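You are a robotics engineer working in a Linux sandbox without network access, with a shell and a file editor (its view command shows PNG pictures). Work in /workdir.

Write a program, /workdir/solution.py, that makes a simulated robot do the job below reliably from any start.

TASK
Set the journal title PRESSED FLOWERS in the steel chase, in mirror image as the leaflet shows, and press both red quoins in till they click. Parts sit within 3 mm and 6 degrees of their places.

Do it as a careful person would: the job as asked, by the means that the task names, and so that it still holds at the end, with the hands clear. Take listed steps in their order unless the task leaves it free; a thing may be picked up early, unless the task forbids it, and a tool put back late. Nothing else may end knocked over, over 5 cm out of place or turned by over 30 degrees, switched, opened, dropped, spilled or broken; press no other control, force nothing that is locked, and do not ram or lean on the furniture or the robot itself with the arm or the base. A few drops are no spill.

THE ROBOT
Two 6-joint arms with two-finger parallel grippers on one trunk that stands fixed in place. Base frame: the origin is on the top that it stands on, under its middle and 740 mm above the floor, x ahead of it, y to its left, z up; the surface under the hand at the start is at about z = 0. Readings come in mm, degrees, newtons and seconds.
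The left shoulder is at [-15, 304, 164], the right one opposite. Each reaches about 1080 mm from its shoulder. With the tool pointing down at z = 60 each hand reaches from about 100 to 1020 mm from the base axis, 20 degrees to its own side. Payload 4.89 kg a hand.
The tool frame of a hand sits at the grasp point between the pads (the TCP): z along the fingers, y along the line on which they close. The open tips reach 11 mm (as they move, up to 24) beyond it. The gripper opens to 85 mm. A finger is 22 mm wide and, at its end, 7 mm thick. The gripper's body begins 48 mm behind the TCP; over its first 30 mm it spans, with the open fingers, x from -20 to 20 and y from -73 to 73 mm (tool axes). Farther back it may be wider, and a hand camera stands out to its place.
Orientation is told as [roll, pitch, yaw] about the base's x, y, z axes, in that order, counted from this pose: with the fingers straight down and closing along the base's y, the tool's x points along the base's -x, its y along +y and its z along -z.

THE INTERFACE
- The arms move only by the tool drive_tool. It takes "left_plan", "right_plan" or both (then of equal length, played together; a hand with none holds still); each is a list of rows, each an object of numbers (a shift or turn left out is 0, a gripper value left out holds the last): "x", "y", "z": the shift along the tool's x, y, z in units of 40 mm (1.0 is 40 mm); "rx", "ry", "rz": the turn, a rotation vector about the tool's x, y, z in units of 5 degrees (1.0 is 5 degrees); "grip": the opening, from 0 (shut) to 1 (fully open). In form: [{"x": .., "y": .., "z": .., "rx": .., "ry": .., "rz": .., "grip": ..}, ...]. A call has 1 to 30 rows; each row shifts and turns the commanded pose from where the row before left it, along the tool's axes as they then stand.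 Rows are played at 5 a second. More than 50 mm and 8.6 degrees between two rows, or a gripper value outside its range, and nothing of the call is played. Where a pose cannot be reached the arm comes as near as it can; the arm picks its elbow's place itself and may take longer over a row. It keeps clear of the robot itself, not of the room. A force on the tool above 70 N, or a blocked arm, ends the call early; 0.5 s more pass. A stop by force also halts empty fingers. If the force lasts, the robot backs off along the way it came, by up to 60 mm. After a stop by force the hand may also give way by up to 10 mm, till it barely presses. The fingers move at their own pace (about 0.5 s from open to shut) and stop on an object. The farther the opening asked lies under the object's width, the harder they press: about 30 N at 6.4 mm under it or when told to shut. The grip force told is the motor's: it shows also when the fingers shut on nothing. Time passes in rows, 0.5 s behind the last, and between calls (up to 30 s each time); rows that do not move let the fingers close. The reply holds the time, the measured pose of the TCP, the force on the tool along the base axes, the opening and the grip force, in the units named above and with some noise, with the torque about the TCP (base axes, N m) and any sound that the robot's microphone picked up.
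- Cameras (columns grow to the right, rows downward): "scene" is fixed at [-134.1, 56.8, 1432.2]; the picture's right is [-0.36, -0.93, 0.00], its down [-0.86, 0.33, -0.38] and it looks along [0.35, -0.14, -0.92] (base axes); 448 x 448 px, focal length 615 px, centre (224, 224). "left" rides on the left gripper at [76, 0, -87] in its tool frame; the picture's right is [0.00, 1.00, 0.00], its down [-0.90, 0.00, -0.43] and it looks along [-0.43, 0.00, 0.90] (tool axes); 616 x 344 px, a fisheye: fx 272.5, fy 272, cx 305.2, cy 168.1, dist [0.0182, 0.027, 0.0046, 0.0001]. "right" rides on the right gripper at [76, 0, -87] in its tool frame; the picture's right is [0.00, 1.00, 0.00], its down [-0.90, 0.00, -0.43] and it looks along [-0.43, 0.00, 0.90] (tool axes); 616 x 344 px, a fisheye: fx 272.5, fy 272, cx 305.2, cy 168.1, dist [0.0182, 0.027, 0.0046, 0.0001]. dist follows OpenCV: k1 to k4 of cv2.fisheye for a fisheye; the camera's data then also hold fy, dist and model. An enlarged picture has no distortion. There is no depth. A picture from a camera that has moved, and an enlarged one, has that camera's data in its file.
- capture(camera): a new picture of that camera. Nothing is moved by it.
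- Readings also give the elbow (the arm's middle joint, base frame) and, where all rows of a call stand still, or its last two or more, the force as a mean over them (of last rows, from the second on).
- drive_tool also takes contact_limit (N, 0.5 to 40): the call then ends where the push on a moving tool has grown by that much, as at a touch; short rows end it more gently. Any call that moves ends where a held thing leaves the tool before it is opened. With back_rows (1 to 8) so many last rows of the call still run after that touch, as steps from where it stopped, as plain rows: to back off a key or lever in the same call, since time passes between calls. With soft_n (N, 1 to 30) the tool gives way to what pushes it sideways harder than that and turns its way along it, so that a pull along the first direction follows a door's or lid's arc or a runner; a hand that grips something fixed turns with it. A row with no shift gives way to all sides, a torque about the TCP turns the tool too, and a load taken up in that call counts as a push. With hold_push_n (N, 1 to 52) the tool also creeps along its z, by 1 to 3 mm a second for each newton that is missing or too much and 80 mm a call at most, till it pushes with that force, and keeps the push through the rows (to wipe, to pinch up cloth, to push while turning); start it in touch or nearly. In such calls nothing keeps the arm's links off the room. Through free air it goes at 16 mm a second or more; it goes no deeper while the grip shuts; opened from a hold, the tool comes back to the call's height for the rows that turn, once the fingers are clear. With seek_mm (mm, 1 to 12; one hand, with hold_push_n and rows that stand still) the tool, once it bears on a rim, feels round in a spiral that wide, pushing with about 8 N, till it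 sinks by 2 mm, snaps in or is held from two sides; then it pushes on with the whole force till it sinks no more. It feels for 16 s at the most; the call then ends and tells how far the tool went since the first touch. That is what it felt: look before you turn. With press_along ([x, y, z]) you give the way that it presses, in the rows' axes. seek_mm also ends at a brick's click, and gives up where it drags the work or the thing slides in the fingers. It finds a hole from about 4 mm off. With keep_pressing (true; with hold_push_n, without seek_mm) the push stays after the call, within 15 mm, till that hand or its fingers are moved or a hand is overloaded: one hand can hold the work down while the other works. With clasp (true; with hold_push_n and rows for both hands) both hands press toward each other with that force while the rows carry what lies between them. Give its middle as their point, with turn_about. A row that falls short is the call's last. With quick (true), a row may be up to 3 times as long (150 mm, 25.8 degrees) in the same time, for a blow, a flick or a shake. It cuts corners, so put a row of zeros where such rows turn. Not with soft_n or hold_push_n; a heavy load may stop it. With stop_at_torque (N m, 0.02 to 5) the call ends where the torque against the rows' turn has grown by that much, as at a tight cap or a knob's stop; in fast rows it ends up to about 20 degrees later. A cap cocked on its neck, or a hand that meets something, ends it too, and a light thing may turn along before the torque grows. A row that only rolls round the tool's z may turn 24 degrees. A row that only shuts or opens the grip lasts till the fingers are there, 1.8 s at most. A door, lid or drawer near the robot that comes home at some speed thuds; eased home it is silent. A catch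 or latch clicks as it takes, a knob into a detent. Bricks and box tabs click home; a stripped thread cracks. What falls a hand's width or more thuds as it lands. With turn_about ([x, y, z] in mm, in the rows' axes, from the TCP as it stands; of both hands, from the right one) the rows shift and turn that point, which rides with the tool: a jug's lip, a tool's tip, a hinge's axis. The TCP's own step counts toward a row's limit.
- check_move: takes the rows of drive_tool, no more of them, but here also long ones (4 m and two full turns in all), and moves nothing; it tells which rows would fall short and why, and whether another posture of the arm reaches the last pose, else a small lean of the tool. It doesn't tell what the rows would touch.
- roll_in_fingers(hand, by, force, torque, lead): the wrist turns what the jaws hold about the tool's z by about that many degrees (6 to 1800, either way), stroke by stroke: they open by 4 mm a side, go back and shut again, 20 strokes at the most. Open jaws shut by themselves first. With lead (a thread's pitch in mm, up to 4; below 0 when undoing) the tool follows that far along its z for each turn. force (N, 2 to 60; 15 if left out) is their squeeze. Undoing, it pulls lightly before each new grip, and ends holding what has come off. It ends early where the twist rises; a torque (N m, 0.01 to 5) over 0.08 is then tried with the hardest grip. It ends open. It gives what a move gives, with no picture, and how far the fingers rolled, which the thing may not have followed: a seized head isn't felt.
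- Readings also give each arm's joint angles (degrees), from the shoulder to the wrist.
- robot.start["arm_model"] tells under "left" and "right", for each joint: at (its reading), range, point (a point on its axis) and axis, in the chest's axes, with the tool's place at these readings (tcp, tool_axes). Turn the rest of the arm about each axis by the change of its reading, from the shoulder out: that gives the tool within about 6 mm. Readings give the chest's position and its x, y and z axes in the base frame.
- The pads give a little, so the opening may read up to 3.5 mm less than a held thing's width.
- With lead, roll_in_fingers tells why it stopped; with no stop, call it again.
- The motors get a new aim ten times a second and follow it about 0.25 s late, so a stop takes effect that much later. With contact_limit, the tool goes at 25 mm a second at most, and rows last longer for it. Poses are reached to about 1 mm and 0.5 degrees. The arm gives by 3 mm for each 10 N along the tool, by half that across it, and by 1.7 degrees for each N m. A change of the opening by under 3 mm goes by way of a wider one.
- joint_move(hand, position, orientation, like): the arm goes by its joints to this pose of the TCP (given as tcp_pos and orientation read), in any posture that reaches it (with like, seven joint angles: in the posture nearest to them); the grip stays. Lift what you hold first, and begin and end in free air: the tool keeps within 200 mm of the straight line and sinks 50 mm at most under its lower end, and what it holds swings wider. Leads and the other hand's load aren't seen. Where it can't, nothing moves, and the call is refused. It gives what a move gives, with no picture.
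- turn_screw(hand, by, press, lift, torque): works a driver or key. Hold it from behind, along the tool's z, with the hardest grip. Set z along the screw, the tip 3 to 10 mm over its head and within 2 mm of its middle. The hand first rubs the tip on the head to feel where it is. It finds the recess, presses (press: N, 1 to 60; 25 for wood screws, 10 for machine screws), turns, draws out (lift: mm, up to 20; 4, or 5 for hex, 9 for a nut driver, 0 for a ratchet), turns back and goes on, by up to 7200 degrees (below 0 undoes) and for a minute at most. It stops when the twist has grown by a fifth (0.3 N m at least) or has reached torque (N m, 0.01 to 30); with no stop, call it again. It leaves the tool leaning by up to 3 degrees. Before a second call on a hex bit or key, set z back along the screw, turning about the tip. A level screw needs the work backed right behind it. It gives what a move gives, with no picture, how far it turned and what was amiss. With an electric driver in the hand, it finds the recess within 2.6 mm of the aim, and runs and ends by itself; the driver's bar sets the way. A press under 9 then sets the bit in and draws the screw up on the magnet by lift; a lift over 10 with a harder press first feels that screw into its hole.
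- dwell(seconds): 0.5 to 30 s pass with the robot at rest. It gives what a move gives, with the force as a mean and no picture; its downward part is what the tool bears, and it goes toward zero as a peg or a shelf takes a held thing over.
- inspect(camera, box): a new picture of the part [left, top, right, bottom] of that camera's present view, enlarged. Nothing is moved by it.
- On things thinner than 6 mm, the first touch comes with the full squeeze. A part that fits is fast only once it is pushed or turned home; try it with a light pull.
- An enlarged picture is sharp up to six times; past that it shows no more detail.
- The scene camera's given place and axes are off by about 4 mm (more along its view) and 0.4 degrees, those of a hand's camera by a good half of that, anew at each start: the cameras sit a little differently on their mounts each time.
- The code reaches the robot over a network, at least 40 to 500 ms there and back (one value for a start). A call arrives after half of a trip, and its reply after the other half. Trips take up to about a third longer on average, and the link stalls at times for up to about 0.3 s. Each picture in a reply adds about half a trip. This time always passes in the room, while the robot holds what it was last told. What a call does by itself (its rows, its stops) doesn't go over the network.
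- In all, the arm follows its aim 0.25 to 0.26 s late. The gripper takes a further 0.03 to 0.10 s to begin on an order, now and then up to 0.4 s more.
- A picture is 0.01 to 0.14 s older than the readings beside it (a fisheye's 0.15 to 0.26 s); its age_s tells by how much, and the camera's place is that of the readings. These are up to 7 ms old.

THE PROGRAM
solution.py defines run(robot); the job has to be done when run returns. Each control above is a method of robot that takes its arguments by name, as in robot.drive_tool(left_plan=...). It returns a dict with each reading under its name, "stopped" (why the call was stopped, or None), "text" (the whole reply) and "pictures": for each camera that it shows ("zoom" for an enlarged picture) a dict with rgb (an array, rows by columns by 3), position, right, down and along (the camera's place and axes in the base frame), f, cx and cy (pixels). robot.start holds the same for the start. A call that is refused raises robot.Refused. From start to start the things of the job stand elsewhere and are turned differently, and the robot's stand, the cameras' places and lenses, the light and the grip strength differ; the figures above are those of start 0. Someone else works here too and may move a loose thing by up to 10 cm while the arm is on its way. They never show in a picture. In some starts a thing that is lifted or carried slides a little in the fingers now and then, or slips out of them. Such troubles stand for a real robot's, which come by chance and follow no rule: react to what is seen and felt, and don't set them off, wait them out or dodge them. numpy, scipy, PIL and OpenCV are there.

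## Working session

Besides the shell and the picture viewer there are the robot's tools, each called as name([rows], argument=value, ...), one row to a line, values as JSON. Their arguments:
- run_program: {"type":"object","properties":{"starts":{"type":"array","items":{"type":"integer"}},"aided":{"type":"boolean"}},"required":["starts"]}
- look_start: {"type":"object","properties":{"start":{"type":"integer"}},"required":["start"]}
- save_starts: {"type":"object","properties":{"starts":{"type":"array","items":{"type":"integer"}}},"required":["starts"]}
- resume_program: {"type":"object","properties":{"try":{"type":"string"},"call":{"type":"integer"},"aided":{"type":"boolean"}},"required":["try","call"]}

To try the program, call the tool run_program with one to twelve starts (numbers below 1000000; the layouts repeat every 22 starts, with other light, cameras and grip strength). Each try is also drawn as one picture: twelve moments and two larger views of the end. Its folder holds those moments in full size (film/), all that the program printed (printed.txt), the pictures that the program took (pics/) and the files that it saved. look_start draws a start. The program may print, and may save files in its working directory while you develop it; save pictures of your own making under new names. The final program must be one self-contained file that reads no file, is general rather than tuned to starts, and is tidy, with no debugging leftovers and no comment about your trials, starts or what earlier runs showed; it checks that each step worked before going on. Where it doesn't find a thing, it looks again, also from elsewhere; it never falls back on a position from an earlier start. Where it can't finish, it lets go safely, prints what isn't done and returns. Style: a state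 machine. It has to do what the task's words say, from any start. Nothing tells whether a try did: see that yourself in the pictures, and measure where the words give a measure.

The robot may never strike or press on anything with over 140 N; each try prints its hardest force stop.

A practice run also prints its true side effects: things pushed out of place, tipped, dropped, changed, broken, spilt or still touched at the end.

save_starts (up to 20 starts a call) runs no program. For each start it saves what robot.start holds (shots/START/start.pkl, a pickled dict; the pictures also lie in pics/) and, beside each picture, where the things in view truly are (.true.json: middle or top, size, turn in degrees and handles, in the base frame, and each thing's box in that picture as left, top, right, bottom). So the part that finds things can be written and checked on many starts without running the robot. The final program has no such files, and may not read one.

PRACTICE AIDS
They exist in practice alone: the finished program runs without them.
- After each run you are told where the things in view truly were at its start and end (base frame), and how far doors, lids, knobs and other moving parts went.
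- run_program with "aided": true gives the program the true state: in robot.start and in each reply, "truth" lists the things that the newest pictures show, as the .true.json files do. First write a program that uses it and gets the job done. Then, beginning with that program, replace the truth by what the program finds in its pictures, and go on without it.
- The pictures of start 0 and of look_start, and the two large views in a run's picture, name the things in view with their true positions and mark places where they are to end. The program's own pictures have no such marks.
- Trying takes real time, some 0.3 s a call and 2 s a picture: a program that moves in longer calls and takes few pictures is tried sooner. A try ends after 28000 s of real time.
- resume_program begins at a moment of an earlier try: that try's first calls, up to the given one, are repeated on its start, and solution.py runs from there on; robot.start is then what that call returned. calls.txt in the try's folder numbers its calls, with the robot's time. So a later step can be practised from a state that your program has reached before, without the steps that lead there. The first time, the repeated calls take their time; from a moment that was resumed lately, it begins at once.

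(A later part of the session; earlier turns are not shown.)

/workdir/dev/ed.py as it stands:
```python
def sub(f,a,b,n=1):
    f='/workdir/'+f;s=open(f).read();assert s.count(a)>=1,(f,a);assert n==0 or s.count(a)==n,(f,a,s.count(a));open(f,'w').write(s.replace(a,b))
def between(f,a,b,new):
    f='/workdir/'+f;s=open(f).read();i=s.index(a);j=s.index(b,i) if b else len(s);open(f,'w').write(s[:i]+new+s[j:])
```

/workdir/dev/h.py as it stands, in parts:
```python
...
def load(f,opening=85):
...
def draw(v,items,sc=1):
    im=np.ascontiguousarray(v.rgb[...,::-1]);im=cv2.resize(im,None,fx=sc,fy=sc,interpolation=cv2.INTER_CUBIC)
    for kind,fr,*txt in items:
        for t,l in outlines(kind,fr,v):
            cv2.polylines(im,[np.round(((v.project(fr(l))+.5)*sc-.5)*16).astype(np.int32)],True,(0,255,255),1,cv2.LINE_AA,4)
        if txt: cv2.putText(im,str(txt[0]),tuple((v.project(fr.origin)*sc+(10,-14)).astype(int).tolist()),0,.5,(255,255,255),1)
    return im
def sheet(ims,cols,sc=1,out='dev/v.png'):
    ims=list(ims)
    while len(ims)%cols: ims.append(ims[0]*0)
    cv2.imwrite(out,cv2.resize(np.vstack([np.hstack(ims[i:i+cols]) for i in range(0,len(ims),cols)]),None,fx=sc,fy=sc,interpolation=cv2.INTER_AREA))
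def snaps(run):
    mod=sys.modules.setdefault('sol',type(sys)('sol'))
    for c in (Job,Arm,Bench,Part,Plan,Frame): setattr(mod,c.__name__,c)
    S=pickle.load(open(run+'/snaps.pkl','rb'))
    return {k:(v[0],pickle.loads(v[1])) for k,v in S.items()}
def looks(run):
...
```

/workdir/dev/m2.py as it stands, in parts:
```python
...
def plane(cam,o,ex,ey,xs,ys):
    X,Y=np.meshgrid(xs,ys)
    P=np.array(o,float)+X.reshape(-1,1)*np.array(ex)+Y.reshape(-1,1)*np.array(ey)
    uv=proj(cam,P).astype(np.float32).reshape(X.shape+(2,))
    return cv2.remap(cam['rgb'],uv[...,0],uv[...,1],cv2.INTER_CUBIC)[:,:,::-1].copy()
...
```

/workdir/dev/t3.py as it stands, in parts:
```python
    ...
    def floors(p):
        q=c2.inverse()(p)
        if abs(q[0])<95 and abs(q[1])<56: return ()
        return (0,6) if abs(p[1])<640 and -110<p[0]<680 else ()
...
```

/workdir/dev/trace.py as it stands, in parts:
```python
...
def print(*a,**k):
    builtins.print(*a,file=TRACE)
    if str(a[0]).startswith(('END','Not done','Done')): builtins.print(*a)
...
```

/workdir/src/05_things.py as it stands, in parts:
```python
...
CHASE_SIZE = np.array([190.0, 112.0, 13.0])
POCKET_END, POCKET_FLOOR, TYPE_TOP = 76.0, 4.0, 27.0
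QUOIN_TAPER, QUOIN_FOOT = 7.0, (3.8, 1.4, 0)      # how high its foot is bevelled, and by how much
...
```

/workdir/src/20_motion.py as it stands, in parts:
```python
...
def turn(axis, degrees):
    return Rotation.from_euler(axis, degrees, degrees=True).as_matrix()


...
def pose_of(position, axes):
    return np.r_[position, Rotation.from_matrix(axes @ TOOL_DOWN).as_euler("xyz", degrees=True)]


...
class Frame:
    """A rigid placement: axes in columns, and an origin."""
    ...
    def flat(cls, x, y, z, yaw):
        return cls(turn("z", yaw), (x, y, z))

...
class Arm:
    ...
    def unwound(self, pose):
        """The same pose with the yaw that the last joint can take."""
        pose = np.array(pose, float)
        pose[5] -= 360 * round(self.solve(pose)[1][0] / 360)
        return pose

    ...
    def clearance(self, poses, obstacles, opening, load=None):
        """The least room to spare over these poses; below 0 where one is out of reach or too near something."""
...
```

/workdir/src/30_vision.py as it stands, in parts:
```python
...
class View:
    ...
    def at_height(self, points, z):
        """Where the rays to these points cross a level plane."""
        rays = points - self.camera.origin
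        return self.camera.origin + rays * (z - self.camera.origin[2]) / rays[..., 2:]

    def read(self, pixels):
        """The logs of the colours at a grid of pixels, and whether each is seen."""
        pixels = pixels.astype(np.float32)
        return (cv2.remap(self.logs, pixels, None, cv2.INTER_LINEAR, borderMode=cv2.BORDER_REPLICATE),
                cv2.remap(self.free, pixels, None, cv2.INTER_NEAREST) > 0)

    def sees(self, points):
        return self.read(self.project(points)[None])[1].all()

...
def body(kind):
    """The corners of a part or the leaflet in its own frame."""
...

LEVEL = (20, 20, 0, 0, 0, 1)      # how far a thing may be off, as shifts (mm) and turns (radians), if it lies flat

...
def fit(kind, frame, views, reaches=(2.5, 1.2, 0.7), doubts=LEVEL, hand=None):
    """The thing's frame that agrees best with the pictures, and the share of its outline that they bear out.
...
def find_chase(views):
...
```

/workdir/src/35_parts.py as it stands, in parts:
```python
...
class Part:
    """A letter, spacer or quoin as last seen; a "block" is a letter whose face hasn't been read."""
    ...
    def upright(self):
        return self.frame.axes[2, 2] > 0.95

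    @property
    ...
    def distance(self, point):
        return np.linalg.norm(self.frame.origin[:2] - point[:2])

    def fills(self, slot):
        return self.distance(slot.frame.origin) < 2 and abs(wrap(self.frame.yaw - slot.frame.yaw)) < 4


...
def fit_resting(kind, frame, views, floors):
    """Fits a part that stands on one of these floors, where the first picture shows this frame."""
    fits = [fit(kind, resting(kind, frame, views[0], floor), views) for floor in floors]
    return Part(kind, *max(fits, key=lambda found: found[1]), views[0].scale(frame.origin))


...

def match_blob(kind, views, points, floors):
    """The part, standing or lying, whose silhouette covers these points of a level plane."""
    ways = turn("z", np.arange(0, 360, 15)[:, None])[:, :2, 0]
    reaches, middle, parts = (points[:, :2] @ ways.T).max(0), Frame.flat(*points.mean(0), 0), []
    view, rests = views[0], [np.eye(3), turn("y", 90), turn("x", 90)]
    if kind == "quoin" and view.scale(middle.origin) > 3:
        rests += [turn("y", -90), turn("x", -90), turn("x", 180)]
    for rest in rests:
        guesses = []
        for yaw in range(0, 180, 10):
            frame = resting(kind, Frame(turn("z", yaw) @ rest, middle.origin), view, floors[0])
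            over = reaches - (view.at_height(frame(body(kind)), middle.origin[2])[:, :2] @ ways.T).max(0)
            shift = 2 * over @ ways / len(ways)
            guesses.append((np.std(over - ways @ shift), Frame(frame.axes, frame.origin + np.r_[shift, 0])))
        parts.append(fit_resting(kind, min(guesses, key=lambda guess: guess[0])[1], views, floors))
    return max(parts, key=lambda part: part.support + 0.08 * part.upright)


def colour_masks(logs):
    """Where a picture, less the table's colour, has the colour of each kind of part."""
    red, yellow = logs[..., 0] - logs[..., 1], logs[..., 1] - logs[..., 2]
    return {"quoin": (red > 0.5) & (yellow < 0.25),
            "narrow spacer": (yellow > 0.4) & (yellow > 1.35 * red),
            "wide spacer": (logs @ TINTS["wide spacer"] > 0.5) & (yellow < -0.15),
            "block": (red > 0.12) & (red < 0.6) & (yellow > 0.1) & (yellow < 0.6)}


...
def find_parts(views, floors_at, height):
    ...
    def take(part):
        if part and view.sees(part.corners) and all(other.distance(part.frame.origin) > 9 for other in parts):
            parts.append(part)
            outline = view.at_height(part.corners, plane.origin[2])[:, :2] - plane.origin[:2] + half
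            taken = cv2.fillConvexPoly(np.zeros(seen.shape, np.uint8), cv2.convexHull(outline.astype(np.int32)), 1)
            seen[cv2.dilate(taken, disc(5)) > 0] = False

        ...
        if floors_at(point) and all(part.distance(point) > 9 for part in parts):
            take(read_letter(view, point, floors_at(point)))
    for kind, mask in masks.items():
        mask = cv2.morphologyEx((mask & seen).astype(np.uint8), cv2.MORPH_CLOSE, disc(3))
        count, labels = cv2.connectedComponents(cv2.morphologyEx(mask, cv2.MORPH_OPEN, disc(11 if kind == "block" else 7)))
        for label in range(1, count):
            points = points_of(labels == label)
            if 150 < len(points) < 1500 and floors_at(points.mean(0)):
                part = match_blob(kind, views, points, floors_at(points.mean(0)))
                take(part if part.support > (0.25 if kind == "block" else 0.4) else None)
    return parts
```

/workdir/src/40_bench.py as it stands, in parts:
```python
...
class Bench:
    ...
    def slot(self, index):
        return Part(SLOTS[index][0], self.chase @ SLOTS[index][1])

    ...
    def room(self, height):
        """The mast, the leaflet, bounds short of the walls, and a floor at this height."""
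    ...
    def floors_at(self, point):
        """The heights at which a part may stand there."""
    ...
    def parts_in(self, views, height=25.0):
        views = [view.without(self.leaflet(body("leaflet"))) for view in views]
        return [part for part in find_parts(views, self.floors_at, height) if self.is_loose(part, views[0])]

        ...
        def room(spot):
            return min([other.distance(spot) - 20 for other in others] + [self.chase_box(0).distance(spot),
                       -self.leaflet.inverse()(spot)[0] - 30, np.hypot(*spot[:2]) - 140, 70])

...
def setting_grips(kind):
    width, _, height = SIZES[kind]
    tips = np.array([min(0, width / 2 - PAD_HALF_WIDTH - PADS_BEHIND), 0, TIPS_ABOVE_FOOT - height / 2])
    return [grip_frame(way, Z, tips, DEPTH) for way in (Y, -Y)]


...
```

View /workdir/runs/023_start6/film.png

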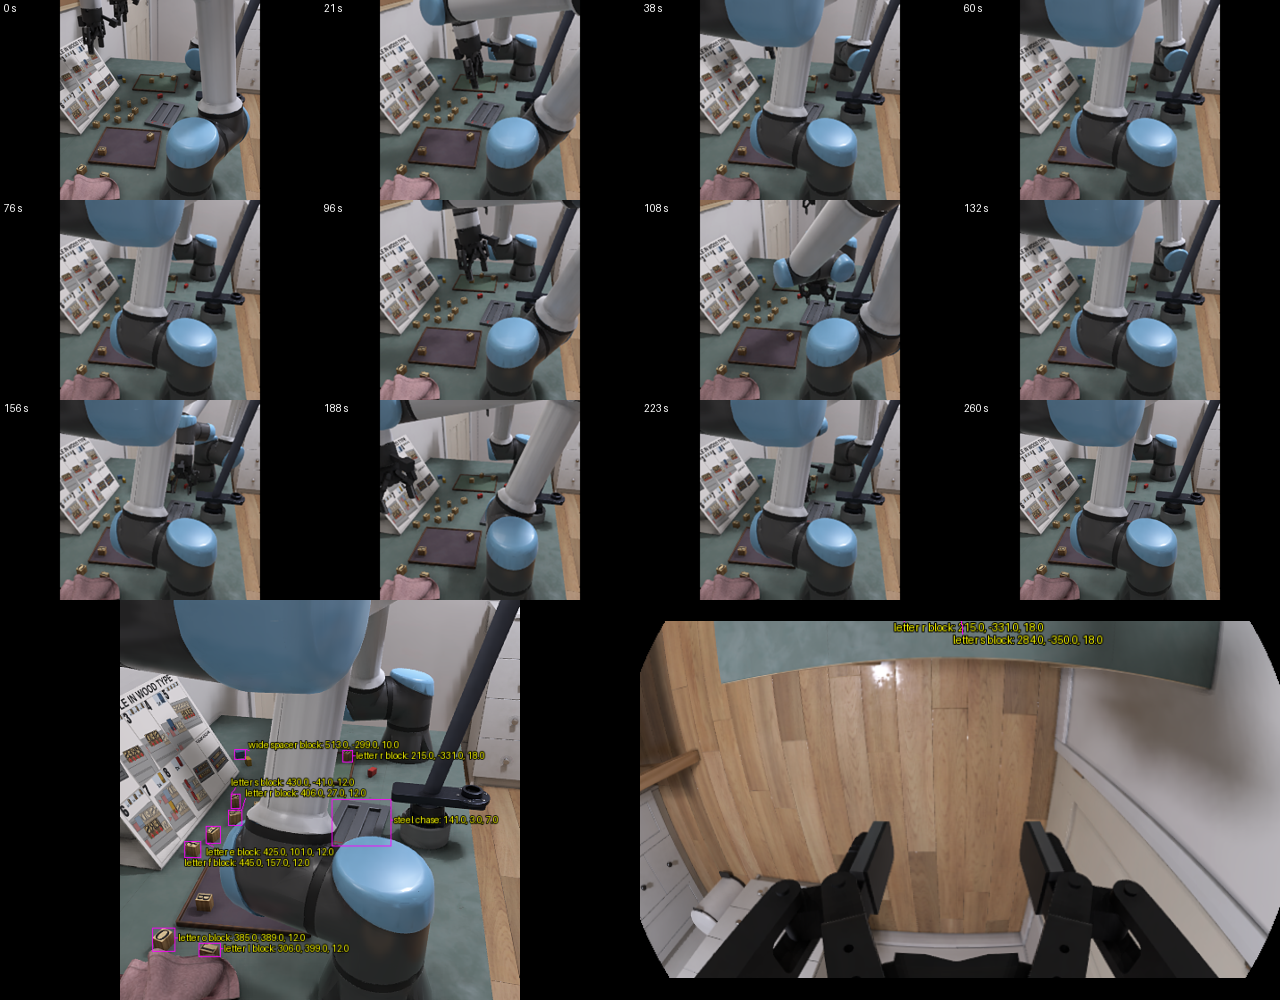

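```bash
cd /workdir && cat > dev/t10.py <<'E'
exec(open('dev/h.py').read())
import json
S=snaps('runs/023_start5');job=[s[1] for s in S.values() if s[0]=='approach'][0];b=job.bench;b.loose=[];b.leaflet=Frame.flat(470,0,0,0)
for a in job.arms: a.stance=a.park
for n in range(22):
    fs=glob.glob(f'shots/{n}/pics/*scene.true.json')
    if not fs: print(n,'none');continue
    T=json.load(open(fs[0]));T=T if isinstance(T,list) else T.get('things',T)
    c=[t for t in T if 'chase' in t['name']]
    if not c: print(n,'no chase');continue
    c=c[0];m=c.get('middle');yaw=[v for k,v in c.items() if 'turn' in k][0]
    b.chase=Frame.flat(m[0],m[1],0,yaw);worst=[]
    for i in range(18):
        b.filled=i;s=b.slot(i);o=[]
        for arm in job.arms:
            for g in setting_grips(s.kind):
                tool=s.frame@Frame.flat(-3,0,0,0)@g;pose=arm.unwound(pose_of(tool.origin,tool.axes))
                o.append(arm.clearance(pose,b.room(-50),32))
        worst.append(max(o))
    print(n,m,yaw,'worst',np.argmin(worst),round(min(worst)))
E
python3 dev/t10.py; grep -A22 '^\[13\] #376' runs/023_start10/trace.txt | cut -c1-150 | tail -16; grep -m12 -A0 examine runs/023_start10/trace.txt | cut -c1-120
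```

```text
[13] #394 713s choose R [150.24 119.66  11.5 ] s0.96 left [  0.   0. -60.] op36.0
[13] #394 718s approach 
[13] #397 718s line_up R [150.91 119.27  11.5 ] s0.86 left [  0.   0. -60.] op36.0
[13] #397 728s pick 
[13] #401 730s carry 
[13] #403 732s lose 
[13] #404 736s search  cpu5
[13] #407 736s choose 
[13] #407 750s examine 
[13] #415 750s choose 
[13] #415 757s search  cpu5
[13] #418 757s choose 
[13] #418 772s examine 
[13] #426 772s choose 
[13] #426 777s search  cpu5
[13] #429 777s choose 
[13] #407 750s examine 
--
[13] #418 772s examine 
--
[13] #429 791s examine 
--
[13] #440 812s examine 
--
[13] #451 833s examine 
--
[13] #462 854s examine 
--
[13] #473 875s examine 
--
[13] #485 896s examine 
--
[13] #496 917s examine 
--
[13] #507 938s examine 
--
[13] #518 958s examine 
--
[13] #529 979s examine Traceback (most recent call last):
  File "/workdir/dev/t10.py", line 11, in <module>
    c=c[0];m=c.get('middle');yaw=[v for k,v in c.items() if 'turn' in k][0]
                                 ~~~~~~~~~~~~~~~~~~~~~~~~~~~~~~~~~~~~~~~^^^
IndexError: list index out of range
```

```bash
cd /workdir && cat > dev/t11.py <<'E'
exec(open('dev/h.py').read())
L=looks('runs/023_start10');L=[v for v in L if v.n>400]
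print([(v.n,v.state) for v in L[:14]])
sheet([draw(v,[(p.kind,p.frame,p.kind[:4]) for p in v.job.bench.loose if v.sees(p.frame.origin[None])]) for v in L[:8]],4,0.65)
E
python3 dev/t11.py
```

```text
[(407, 'search'), (410, 'examine'), (413, 'examine'), (418, 'search'), (421, 'examine'), (424, 'examine'), (429, 'search'), (432, 'examine'), (435, 'examine'), (440, 'search'), (443, 'examine'), (446, 'examine'), (451, 'search'), (454, 'examine')]
```

View /workdir/dev/v.png

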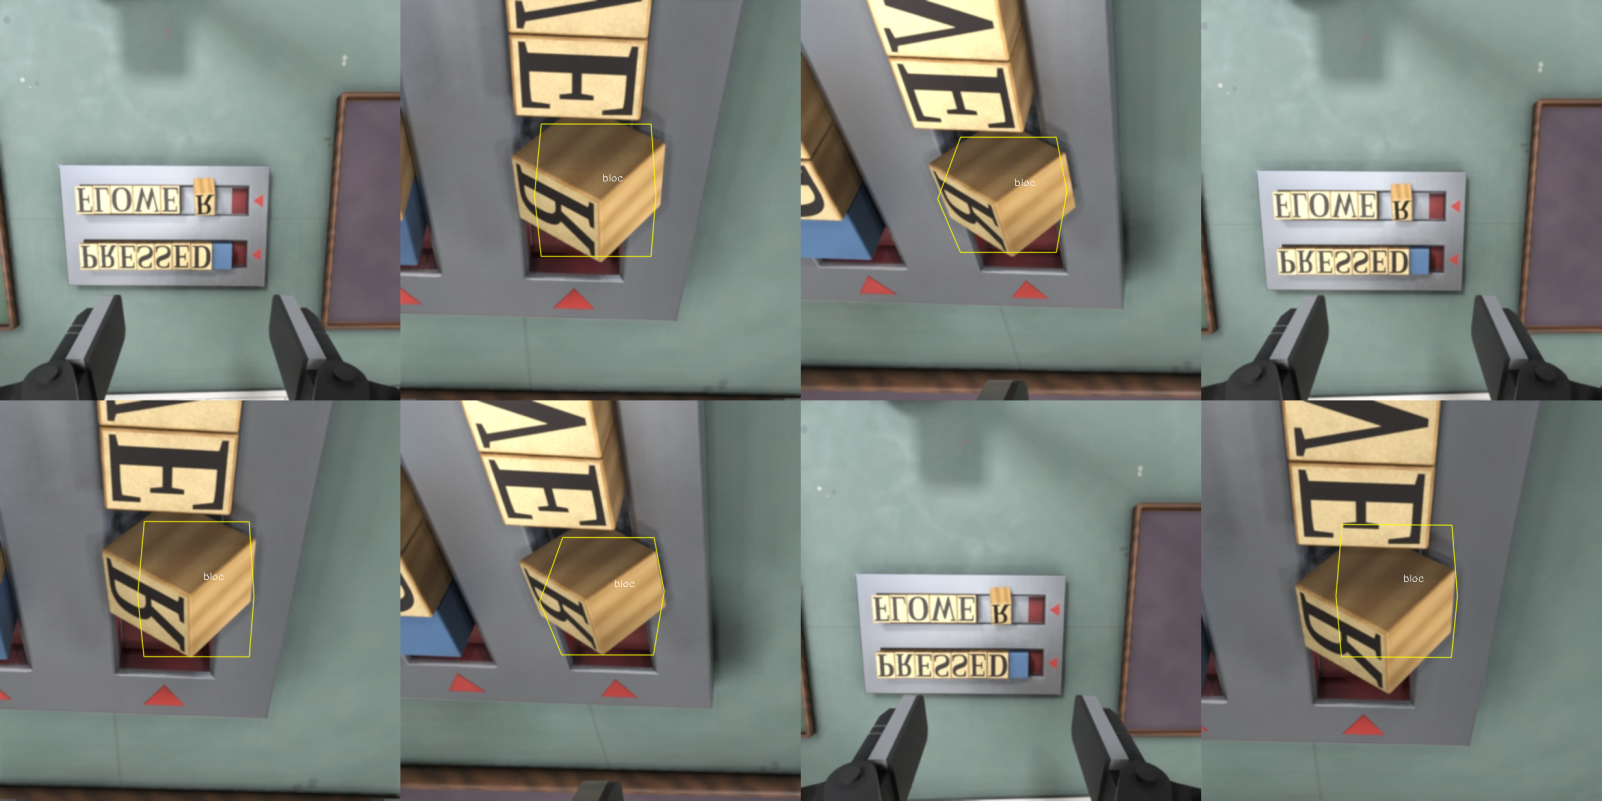

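```bash
cd /workdir && sed -i "s/yaw=\[v for k,v in c.items() if 'turn' in k\]\[0\]/yaw=[v for k,v in c.items() if 'turn' in k or 'yaw' in k or 'deg' in k][0]/" dev/t10.py && (python3 dev/t10.py 2>&1 | tail -23 | tr '\n' ';'); echo; echo START1; grep calibrate runs/023_start1/trace.txt | cut -c1-200; grep -E '^\[13\].*(choose R|line_up)' runs/023_start1/trace.txt | cut -c1-130; echo START11; grep -E -B1 '^\[(0|8)\].*(lower|close_up|verify)' runs/023_start11/trace.txt | grep -v release | cut -c1-130 | head -24; echo START15;  grep -E '^\[7\].*(lower|close_up|verify)' runs/023_start15/trace.txt| cut -c1-130;  grep -A12 '^\[15\] #513' runs/023_start15/trace.txt | cut -c1-130 | head -14; echo START4; grep -A22 '^\[15\] #498' runs/023_start4/trace.txt | cut -c1-130 | tail -16
```

```text
Traceback (most recent call last):;  File "/workdir/dev/t10.py", line 12, in <module>;    b.chase=Frame.flat(m[0],m[1],0,yaw);worst=[];                       ~^^^;TypeError: 'NoneType' object is not subscriptable;
START1
[0] #36 65s calibrate [265.75 -41.2    0.  ] -6.78 quoi wide quoi narr E D S L P R F E S B E W O T S cpu20
[13] #434 610s choose R [ 113.77 -302.09   11.5 ] s0.81 right [ -0.  34. 101.] op30.0 via [ 290.  -320.    11.5]
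[13] #437 617s line_up R [ 115.28 -301.71   11.5 ] s0.94 right [ -0.  34. 102.] op30.0 via [ 290.  -320.    11.5]
[13] #452 639s choose R [ 290.89 -320.3    17.5 ] s0.95 right [0. 0. 1.] op36.0
[13] #455 643s line_up R [ 291.05 -320.36   17.5 ] s0.91 right [0. 0. 1.] op36.0
START11
      #82 None pos [323.9, -46.6, 38.8] F [-1.2, -0.2, 10.8] op 24.0 ['the left tool went since the first touch: [-1.7, 3.4, -0.2]
[0] #77 134s lower off [-3.1  -1.06  0.26] F[ 0.2 -1.2 10.8]
      #84 stopped in row 6 (left hand): touch pos [323.7, -48.8, 39.0] F [3.4, 0.0, 3.4] op 24.0   
[0] #82 136s close_up off [-0.9  -1.26  0.46] F[0.01 3.4  3.4 ]
[0] #86 139s verify P s0.97 chase d[ 1.29 -0.58  0.  ] d[-5.14 -0.33  0.  ]
--
      #101 stopped in row 2 (left hand): it sank and bears again, or is held from two sides pos [324.5, -48.3, 39.2] F [-0.9, -0.4
[0] #97 157s lower off [-1.25  0.27  0.81] F[ 0.4 -0.9  1.1]
[0] #101 160s close_up off [2.85 0.37 1.01] F[-0.3 -1.6 -0.6]
[0] #105 162s verify P s0.97 chase d[0.02 0.15 0.  ] d[-0.48  0.3   0.  ]
--
      #303 None pos [271.6, -47.5, 39.9] F [5.1, -1.8, 5.5] op 23.9 ['the left tool went since the first touch: [-2.9, 2.6, -0.4]'
[8] #298 435s lower off [-3.19 -2.77  0.17] F[1.79 5.1  5.5 ]
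      #305 stopped in row 5 (left hand): touch pos [271.9, -47.3, 40.1] F [3.0, -0.7, 0.9] op 23.9   
[8] #303 438s close_up off [-3.39 -2.47  0.37] F[0.69 3.   0.9 ]
[8] #307 440s verify F s0.95 chase d[ 1.62 -1.69  0.  ] d[-7.55 -0.1   0.  ]
--
      #325 stopped in row 9 (left hand): touch pos [272.3, -53.7, 40.4] F [-0.3, -0.7, 0.9] op 24.2   
[8] #319 460s lower off [1.01 0.74 0.49] F[ 0.7  -0.29  0.9 ]
[8] #325 463s close_up off [3.3  1.07 1.49] F[-2.98 -1.24  0.8 ]
[8] #329 465s verify F s0.95 chase d[-0.01  0.09  0.  ] d[0.5  0.46 0.  ]
START15
[7] #272 399s lower off [-0.76 -0.58  1.3 ] F[-0.35  0.28  1.  ]
[7] #277 402s close_up off [ 1.3  -0.48  1.4 ] F[0.28 0.86 0.6 ]
[7] #281 404s verify wide spacer s0.86 chase d[-0.07  0.2   0.  ] d[-2.28 -0.44  0.  ]
[7] #293 424s lower off [-1.09 -0.37  1.81] F[ 0.14 -0.33  1.2 ]
[7] #297 427s close_up off [ 2.71 -0.22  2.11] F[0.81 0.45 0.5 ]
[7] #301 430s verify wide spacer s0.88 chase d[0.47 0.04 0.  ] d[-1.65 -0.29  0.  ]
[15] #513 737s choose narrow spacer [184.83 141.34  10.  ] s0.89 left [ 0.  0. 51.] op36.0
[15] #513 744s approach 
[15] #521 744s line_up narrow spacer [185.88 141.1   10.  ] s0.84 left [ 0.  0. 51.] op36.0
[15] #521 753s pick 
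[15] #526 755s lose 
[15] #527 758s search 
[15] #531 758s choose narrow spacer [225.41 188.12  10.  ] s0.73 left [ 0.  0. 53.] op36.0
[15] #531 767s approach 
[15] #539 767s line_up narrow spacer [228.22 190.91   6.25] s0.78 left [ 0. 45. 53.] op36.0 via [210. 220.  10.]
[15] #539 778s approach 
[15] #548 778s line_up narrow spacer [228.22 190.91   6.25] s0.78 left [ 0. 45. 53.] op36.0 via [210. 220.  10.]
[15] #548 789s pick 
[15] #553 793s carry 
      #558 stopped in row 5 (left hand): touch pos [211.1, 198.3, 29.4] F [0.6, -0.7, 1.2] op 24.1   
START4
[15] #529 728s choose narrow spacer [ 130.67 -180.09   10.  ] s0.87 right [  0.   0. 148.] op36.0
[15] #529 735s approach 
[15] #537 735s line_up narrow spacer [ 130.67 -180.09   10.  ] s0.87 right [  0.   0. 148.] op36.0
[15] #537 745s pick 
      held s0.87 d[ 1.67  0.63 -1.76] rot[-0.   -0.79  0.16]
[15] #543 748s carry 
[15] #546 748s aim chase s0.93 d[ 0.01 -0.48  0.  ] 0.01
[15] #547 748s divert 
      held s0.87 d[-0.06 -0.66  0.1 ] rot[-0.    0.19  0.13]
[15] #547 751s carry 
      #553 stopped in row 5 (right hand): touch pos [182.0, -76.1, 35.1] F [0.2, 0.0, -0.3] op 23.8   
[15] #550 762s put_down 
[15] #562 762s choose narrow spacer [188.99 -80.23  10.  ] s0.87 right [  0.   0. 150.] op36.0
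[15] #562 768s approach 
[15] #570 768s line_up narrow spacer [189.01 -80.4   10.  ] s0.88 right [  0.   0. 150.] op36.0
[15] #570 777s pick 
```

```bash
cd /workdir && python3 -c "
import json,glob
T=json.load(open(glob.glob('shots/16/pics/*scene.true.json')[0]));print(str(T)[:400])"
```

```text
{'time_s': 0.0, 'things': [{'name': 'steel chase', 'centre': [199.0, 13.0, 7.0], 'size': [190.0, 112.0, 13.0], 'yaw': 126.0, 'tilt': 0, 'foot_top_z': [0.0, 13.0], 'box': [159, 285, 251, 380]}, {'name': 'letter p block', 'centre': [395.0, 160.0, 12.0], 'size': [17.0, 24.0, 23.0], 'yaw': -109.0, 'tilt': 0, 'foot_top_z': [0.0, 23.0], 'box': [124, 258, 134, 271]}, {'name': 'letter r block', 'centre': 
```

```bash
cd /workdir && sed -i "s/c.get('middle')/c['centre']/" dev/t10.py && (python3 dev/t10.py 2>&1 | tail -23 | tr '\n' ';'); python3 - <<'E'
import json,glob
seen={}
for f in glob.glob('/workdir/shots/*/pics/*.true.json'):
    for t in json.load(open(f))['things']:
        seen.setdefault(t['name'],t)
for k,t in seen.items():
    if 'letter' not in k or ' o ' in k: print(t)
E
```

```text
0 [295.0, -50.0, 7.0] 80.0 worst 0 50;1 [266.0, -41.0, 7.0] -7.0 worst 14 38;2 [337.0, -5.0, 7.0] 91.0 worst 0 50;3 [300.0, 10.0, 7.0] -90.0 worst 0 50;4 [300.0, -90.0, 7.0] -90.0 worst 0 50;5 [195.0, -128.0, 7.0] 101.0 worst 16 8;6 [194.0, 19.0, 7.0] -99.0 worst 8 1;7 [300.0, 10.0, 7.0] -90.0 worst 0 50;8 [317.0, -87.0, 7.0] -87.0 worst 0 50;9 [327.0, -88.0, 7.0] -179.0 worst 16 48;10 [259.0, 46.0, 7.0] -91.0 worst 0 50;11 [300.0, 10.0, 7.0] -90.0 worst 0 50;12 [268.0, 55.0, 7.0] -4.0 worst 17 39;13 [301.0, -88.0, 7.0] 96.0 worst 0 50;14 [264.0, 63.0, 7.0] -89.0 worst 0 50;15 [329.0, 77.0, 7.0] -78.0 worst 0 50;16 [199.0, 13.0, 7.0] 126.0 worst 0 -8;17 [333.0, -90.0, 7.0] 88.0 worst 0 50;18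 [289.0, -8.0, 7.0] -91.0 worst 0 50;19 [300.0, 10.0, 7.0] -90.0 worst 0 50;20 [315.0, -3.0, 7.0] 82.0 worst 0 50;21 [232.0, 56.0, 7.0] 23.0 worst 16 4;{'name': 'steel chase', 'centre': [300.0, 10.0, 7.0], 'size': [190.0, 112.0, 13.0], 'yaw': -90.0, 'tilt': 0, 'foot_top_z': [0.0, 13.0], 'box': [172, 210, 251, 271]}
{'name': 'wide spacer block', 'centre': [425.0, 58.0, 10.0], 'size': [18.0, 24.0, 20.0], 'yaw': -146.0, 'tilt': 0, 'foot_top_z': [0.0, 20.0], 'box': [174, 199, 185, 211]}
{'name': 'letter o block', 'centre': [124.0, -10.0, 12.0], 'size': [20.0, 24.0, 23.0], 'yaw': 1.0, 'tilt': 0, 'foot_top_z': [0.0, 23.0], 'box': [235, 292, 246, 303]}
{'name': 'narrow spacer block', 'centre': [160.0, -212.0, 10.0], 'size': [12.0, 24.0, 20.0], 'yaw': -142.0, 'tilt': 0, 'foot_top_z': [0.0, 20.0]}
```

```bash
cd /workdir && python3 - <<'E'
exec(open('/workdir/dev/ed.py').read())
f='src/05_things.py'
sub(f,"POCKET_END, POCKET_FLOOR, TYPE_TOP = 76.0, 4.0, 27.0","POCKET_END, POCKET_FLOOR, TYPE_TOP, MIDDLE_BAR = 76.0, 4.0, 27.0, 25.0")
f='src/30_vision.py'
sub(f,"LEVEL = (20, 20, 0, 0, 0, 1)      # how far a thing may be off, as shifts (mm) and turns (radians), if it lies flat",
"# How far a thing may be off, as shifts (mm) and turns (radians), if it lies flat and if it leans on something.\nLEVEL, LEANING = (20, 20, 0, 0, 0, 1), (10, 10, 3, 0.5, 0.5, 0.5)")
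f='src/35_parts.py'
sub(f,'''        return self.frame.axes[2, 2] > 0.95
''','''        return self.frame.axes[2, 2] > 0.99

    @property
    def askew(self):
        return np.abs(self.frame.axes[2]).max() < 0.99
''')
sub(f,"self.distance(slot.frame.origin) < 2 and","self.distance(slot.frame.origin) < 2.6 and")
between(f,"def match_blob(","def colour_masks",'''def covering(kind, view, points, turns, floor, count):
    """Of the frames with these axes on this floor, the few whose silhouettes best match points of a level plane."""
    ways = turn("z", np.arange(0, 360, 15)[:, None])[:, :2, 0]
    middle, corners = points.mean(0), body(kind) @ turns.transpose(0, 2, 1)
    origins = view.at_height(middle[None], floor - corners[..., 2:].min(1))
    silhouettes = view.at_height(origins[:, None] + corners, middle[2])
    over = (points[:, :2] @ ways.T).max(0) - (silhouettes[..., :2] @ ways.T).max(1)
    shifts = 2 * over @ ways / len(ways)
    best = np.argsort(np.std(over - shifts @ ways.T, axis=1))[:count]
    return [Frame(turns[i], origins[i] + np.r_[shifts[i], 0]) for i in best]


def match_blob(kind, views, points, floors):
    """The part, standing, lying or leaning, whose silhouette covers these points of a level plane; or None."""
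    view, scale = views[0], views[0].scale(points.mean(0))
    yaws, rests = turn("z", np.arange(0, 180, 10)[:, None]), [np.eye(3), turn("y", 90), turn("x", 90)]
    if kind == "quoin" and scale > 3:
        rests += [turn("y", -90), turn("x", -90), turn("x", 180)]
    guesses = [covering(kind, view, points, yaws @ rest, floors[0], 1)[0] for rest in rests]
    flat = max((fit_resting(kind, frame, views, floors) for frame in guesses),
               key=lambda part: part.support + 0.08 * part.upright)
    enough = 0.25 if kind == "block" else 0.4
    if flat.support < (0.6 if len(views) > 1 else enough):
        turns = Rotation.random(2000, 0).as_matrix()
        guesses = [frame for floor in floors for frame in covering(kind, view, points, turns, floor, 6)]
        fits = [fit(kind, frame, views, (4, 2.5, 1.2, 0.7), LEANING) for frame in guesses]
        leaning = Part(kind, *max(fits, key=lambda found: found[1]), scale)
        if leaning.askew and leaning.support > max(0.45, flat.support + 0.15):
            return leaning
    return flat if flat.support > enough else None


''')
sub(f,'''                part = match_blob(kind, views, points, floors_at(points.mean(0)))
                take(part if part.support > (0.25 if kind == "block" else 0.4) else None)
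''','''                take(match_blob(kind, views, points, floors_at(points.mean(0))))
''')
E
cat > dev/t11.py <<'E'
exec(open('dev/h.py').read())
L=looks('runs/023_start10');L=[v for v in L if v.n>400][:12];ims=[]
for i,v in enumerate(L):
    b=v.job.bench;t=time.time()
    if v.state=='search': P=b.parts_in([v]);W=[v];c,s=find_chase([v]);print('chase',c.origin,c.yaw,s)
    elif L[i-1].state=='search': W=[v,L[i+1]];P=b.parts_in(W,31)
    else: continue
    print(v.n,v.state,[(p.kind,p.frame.origin,p.frame.axes[2],round(p.support,2)) for p in P],round(time.time()-t,1))
    if len(W)>1: ims+=[draw(w,[(p.kind,p.frame,p.kind[:4]) for p in P]) for w in W]
sheet(ims,4,0.5)
E
python3 dev/t11.py
```

```text
chase [257.58  43.7    0.  ] -90.51098654468119 0.8958325825581054
407 search [('block', array([227.52,  79.64,  24.5 ]), array([0., 0., 1.]), np.float64(0.48))] 4.8
410 examine [] 2.9
chase [257.44  44.     0.  ] -90.44653211438546 0.9296750738050847
418 search [('block', array([225.78,  80.2 ,  25.  ]), array([0., 1., 0.]), np.float64(0.51))] 4.1
421 examine [] 2.5
chase [257.28  43.8    0.  ] -90.4473018791817 0.8843959049152793
429 search [('block', array([225.38,  79.63,  15.5 ]), array([0., 0., 1.]), np.float64(0.45))] 3.9
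432 examine [] 4.7
chase [257.47  43.84   0.  ] -90.44622156134547 0.8921597051479212
440 search [('block', array([227.95,  79.96,  24.5 ]), array([0., 0., 1.]), np.float64(0.49))] 4.2
443 examine [] 2.8
```

View /workdir/dev/v.png

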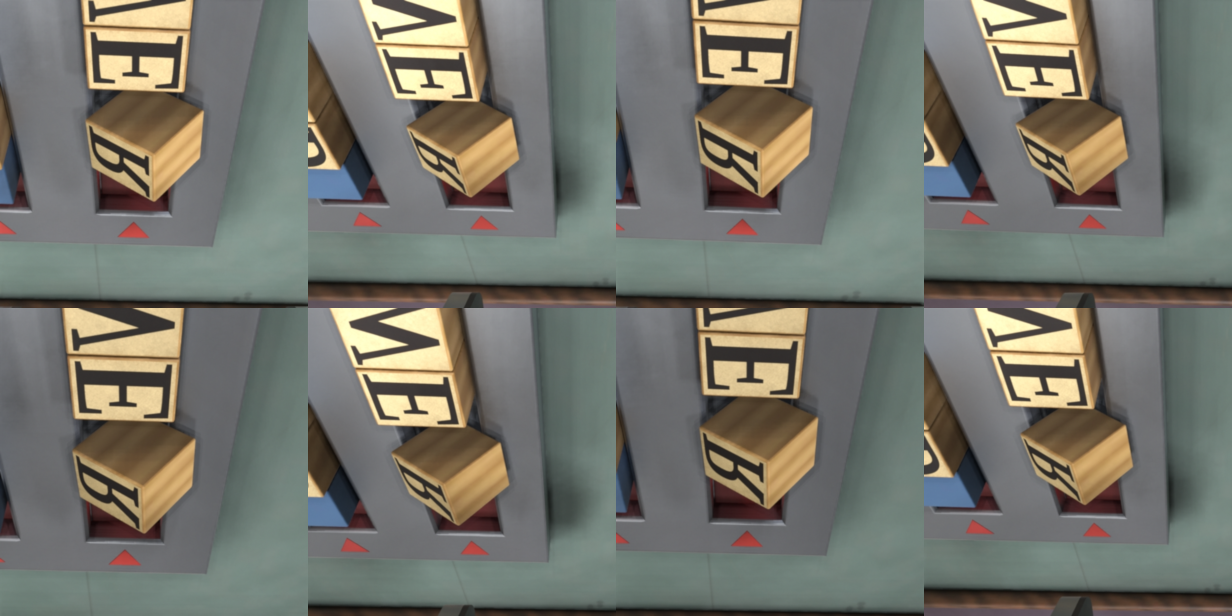

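```bash
cd /workdir && ls && ls src dev runs && wc -l src/*.py && cat dev/build.sh dev/dev.sh dev/trace.py dev/ed.py
```

```text
dev
pics
runs
shots
solution.py
src
start0
dev:
B.pkl
base.py
build.sh
chase0.py
collect.py
colors.py
dbg_start16.pkl
dbg_start36.pkl
dbg_start37.pkl
dbg_start39.pkl
dbg_start7.pkl
dbg_start8.pkl
dbg_start9.pkl
det_start16.png
det_start36.png
det_start37.png
det_start39.png
det_start7.png
det_start8.png
det_start9.png
dev.sh
ed.py
exp1.py
glyphs.py
h.py
kin.py
ls.py
m0.png
m1.png
m2.png
m2.py
m3.png
mkglyph.py
montage.py
opt.py
rect.py
resume.py
src_019
stat.py
sum.py
t.py
t1.py
t10.py
t11.py
t2.py
t3.py
t4.py
t5.py
t6.py
t6b.py
t7.py
t8.py
t9.py
tops.pkl
trace.py
v.png
v.py
v2.png
x.py

runs:
002_start1
004_start7
005_start7
006_start7
007_start11
008_start7
009_start7
010_start16
010_start36
010_start37
010_start39
010_start8
010_start9
011_start8
012_start37
012_start8
013_start7
014_start0
014_start7
015_start0
016_start0
017_start0
018_start7
019_start12
019_start17
019_start3
019_start8
020_start7
021_start7
022_start7
023_start1
023_start10
023_start11
023_start13
023_start14
023_start15
023_start16
023_start2
023_start4
023_start5
023_start6
023_start9

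src:
00_head.py
05_things.py
10_glyphs.py
20_motion.py
30_vision.py
35_parts.py
40_bench.py
50_job.py
   25 src/00_head.py
   21 src/05_things.py
   36 src/10_glyphs.py
  298 src/20_motion.py
  265 src/30_vision.py
  227 src/35_parts.py
  233 src/40_bench.py
  447 src/50_job.py
 1552 total
#!/bin/bash
cd /workdir; cat src/*.py "$@" > solution.py; python3 -c "import ast;ast.parse(open('solution.py').read())"
#!/bin/bash
cd /workdir; echo "$1" > dev/opt.py; cat dev/trace.py dev/opt.py > dev/x.py; dev/build.sh dev/x.py

# ---- development only
import pickle, time, base64, zlib, copy
import builtins
TRACE=open('trace.txt','w',buffering=1)
def print(*a,**k):
    builtins.print(*a,file=TRACE)
    if str(a[0]).startswith(('END','Not done','Done')): builtins.print(*a)
np.set_printoptions(precision=2,suppress=True,linewidth=200)
class Counted:
    def __init__(s,r): s.r=r;s.n=0;s.t=0;s.start=r.start;s.Refused=r.Refused;s.F={}
    def __getattr__(s,k):
        f=getattr(s.r,k)
        def g(**kw):
            s.n+=1;o=f(**kw);s.t=o.get('time',s.t) or s.t
            if k=='drive_tool':
                a='left' if 'left_plan' in kw else 'right'
                s.F[a]=np.array(o[a+'_ft_force'])
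                extra=[l for l in o['text'].split('\n') if l and not l.startswith(('left','right','chest','time','stopped'))]
                keys=[q for q in o if not q.startswith(('left','right','chest','time','stopped','text','pictures','truth'))]
                st=str(o['stopped']).replace('the force on the tool changed by as much as was asked','touch')
                if o['stopped'] or extra or keys:
                    print(f"      #{s.n} {st.split(';')[0][:95]} pos {o[a+'_tcp_pos']} F {o[a+'_ft_force']} op {o[a+'_opening']} {extra or ''} {keys or ''}",st if 'click' in st else '')
            return o
        return g
def traced(name,f):
    def g(*a,**k):
        r=f(*a,**k)
        if name=='find_in_hand':
            d=a[2].tool.inverse()@r.frame;e=a[2].tool.inverse()@a[1]
            print(f'      held s{r.support:.2f} d{d.origin-e.origin} rot{Rotation.from_matrix(d.axes@e.axes.T).as_rotvec(degrees=True)}')
        return r
    return g
find_in_hand=traced('find_in_hand',find_in_hand)
_fit=fit;LAST={}
def fit(kind,frame,views,*a,**k):
    r=_fit(kind,frame,views,*a,**k);LAST['fit']=(kind,frame,r);return r
_look=Arm.look;LOOKS=[]
def look(self,point,radius):
    v=_look(self,point,radius);c=copy.copy(v);c.arm=self.name;c.logs=np.round(np.exp(v.logs)-4).astype(np.uint8);c.free=None;c.opening=self.opening
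    LOOKS.append((self.robot.n,STATE[0],c.__dict__));return v
Arm.look=look;STATE=[None]
def snapshot(job):
    keep=job.robot,job.views;job.robot=None;job.views=[]
    for a in job.arms: a.robot=None
    def plain(o,seen={}):
        return o
    import sys
    mod=sys.modules.setdefault('sol',type(sys)('sol'))
    for c in (Job,Arm,Bench,Part,Plan,Frame): c.__module__='sol';setattr(mod,c.__name__,c)
    b=pickle.dumps(job);job.robot,job.views=keep
    for a in job.arms: a.robot=job.robot
    return b
def run(robot):
    robot=Counted(robot);job=Job(robot);state=job.rise;snaps={}
    if 'RESUME' in globals():
        snapshot(job);name,blob,robot.n=pickle.loads(zlib.decompress(base64.b64decode(RESUME)));job=pickle.loads(blob);job.robot=robot
        for a in job.arms: a.robot=robot;a.read(robot.start)
        state=getattr(job,name)
    t0=time.time()
    if 'HOOK' in globals(): HOOK(job)
    try:
        while state:
            n=state.__name__;STATE[0]=n;snaps[robot.n]=(n,snapshot(job),robot.n);b=job.bench;f=b.filled;c_0=b.chase;c0=robot.n;cpu=time.process_time()
            if n in('choose',) and b.filled>=globals().get('UNTIL',99): break
            state=state();x=''
            if n=='calibrate': x=f'{b.chase.origin} {b.chase.yaw:.2f} '+' '.join(f"{p.kind[:4]}{'' if p.upright else '*'}" for p in b.loose)
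            if n in('choose','line_up') and job.plan and state and state.__name__ in('approach','pick'):
                p=job.plan;x=f'{p.part.kind} {p.part.frame.origin} s{p.part.support:.2f} {p.arm.name} {np.round(p.pick[0][3:])} op{p.opening}'+(f' via {p.spot.origin}' if p.spot else '')
            if n=='verify': x='NONE' if job.part is None else f'{job.part.kind} s{job.part.support:.2f} chase d{(c_0.inverse()@b.chase).origin} d{(b.slot(f).frame.inverse()@job.part.frame).origin}'
            if n=='aim':
                k,f0,(f1,s)=LAST['fit'];d=f0.inverse()@f1;x=f'{k} s{s:.2f} d{d.origin} {d.yaw:.2f}'
            if n in('lower','close_up','press'): x=f'off {b.chase.axes.T@(job.arm.pose[:3]-job.plan.put[0][:3])} F{b.chase.axes.T@robot.F[job.arm.name]}'
            if n=='examine': x=' '.join(f"{p.kind[:4]}{'' if p.upright else '*'}:{p.sides_seen}" for p in b.loose if p.sides_seen is not None)
            print(f'[{f}] #{c0} {robot.t:.0f}s {n} {x}'+(f' cpu{time.process_time()-cpu:.0f}' if time.process_time()-cpu>4 else ''))
    except (Stuck,robot.Refused) as e:
        job.give_up(e)
    finally:
        print('END filled',job.bench.filled,f'real {time.time()-t0:.0f}s')
        pickle.dump(snaps,open('snaps.pkl','wb'))
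        for l in LOOKS:
            for k in ('tool','lens'): l[2][k]=(l[2][k].axes,l[2][k].origin)
            l[2]['logs']=cv2.imencode('.png',l[2]['logs'])[1]
        pickle.dump(LOOKS,open('looks.pkl','wb'))
def sub(f,a,b,n=1):
    f='/workdir/'+f;s=open(f).read();assert s.count(a)>=1,(f,a);assert n==0 or s.count(a)==n,(f,a,s.count(a));open(f,'w').write(s.replace(a,b))
def between(f,a,b,new):
    f='/workdir/'+f;s=open(f).read();i=s.index(a);j=s.index(b,i) if b else len(s);open(f,'w').write(s[:i]+new+s[j:])
```

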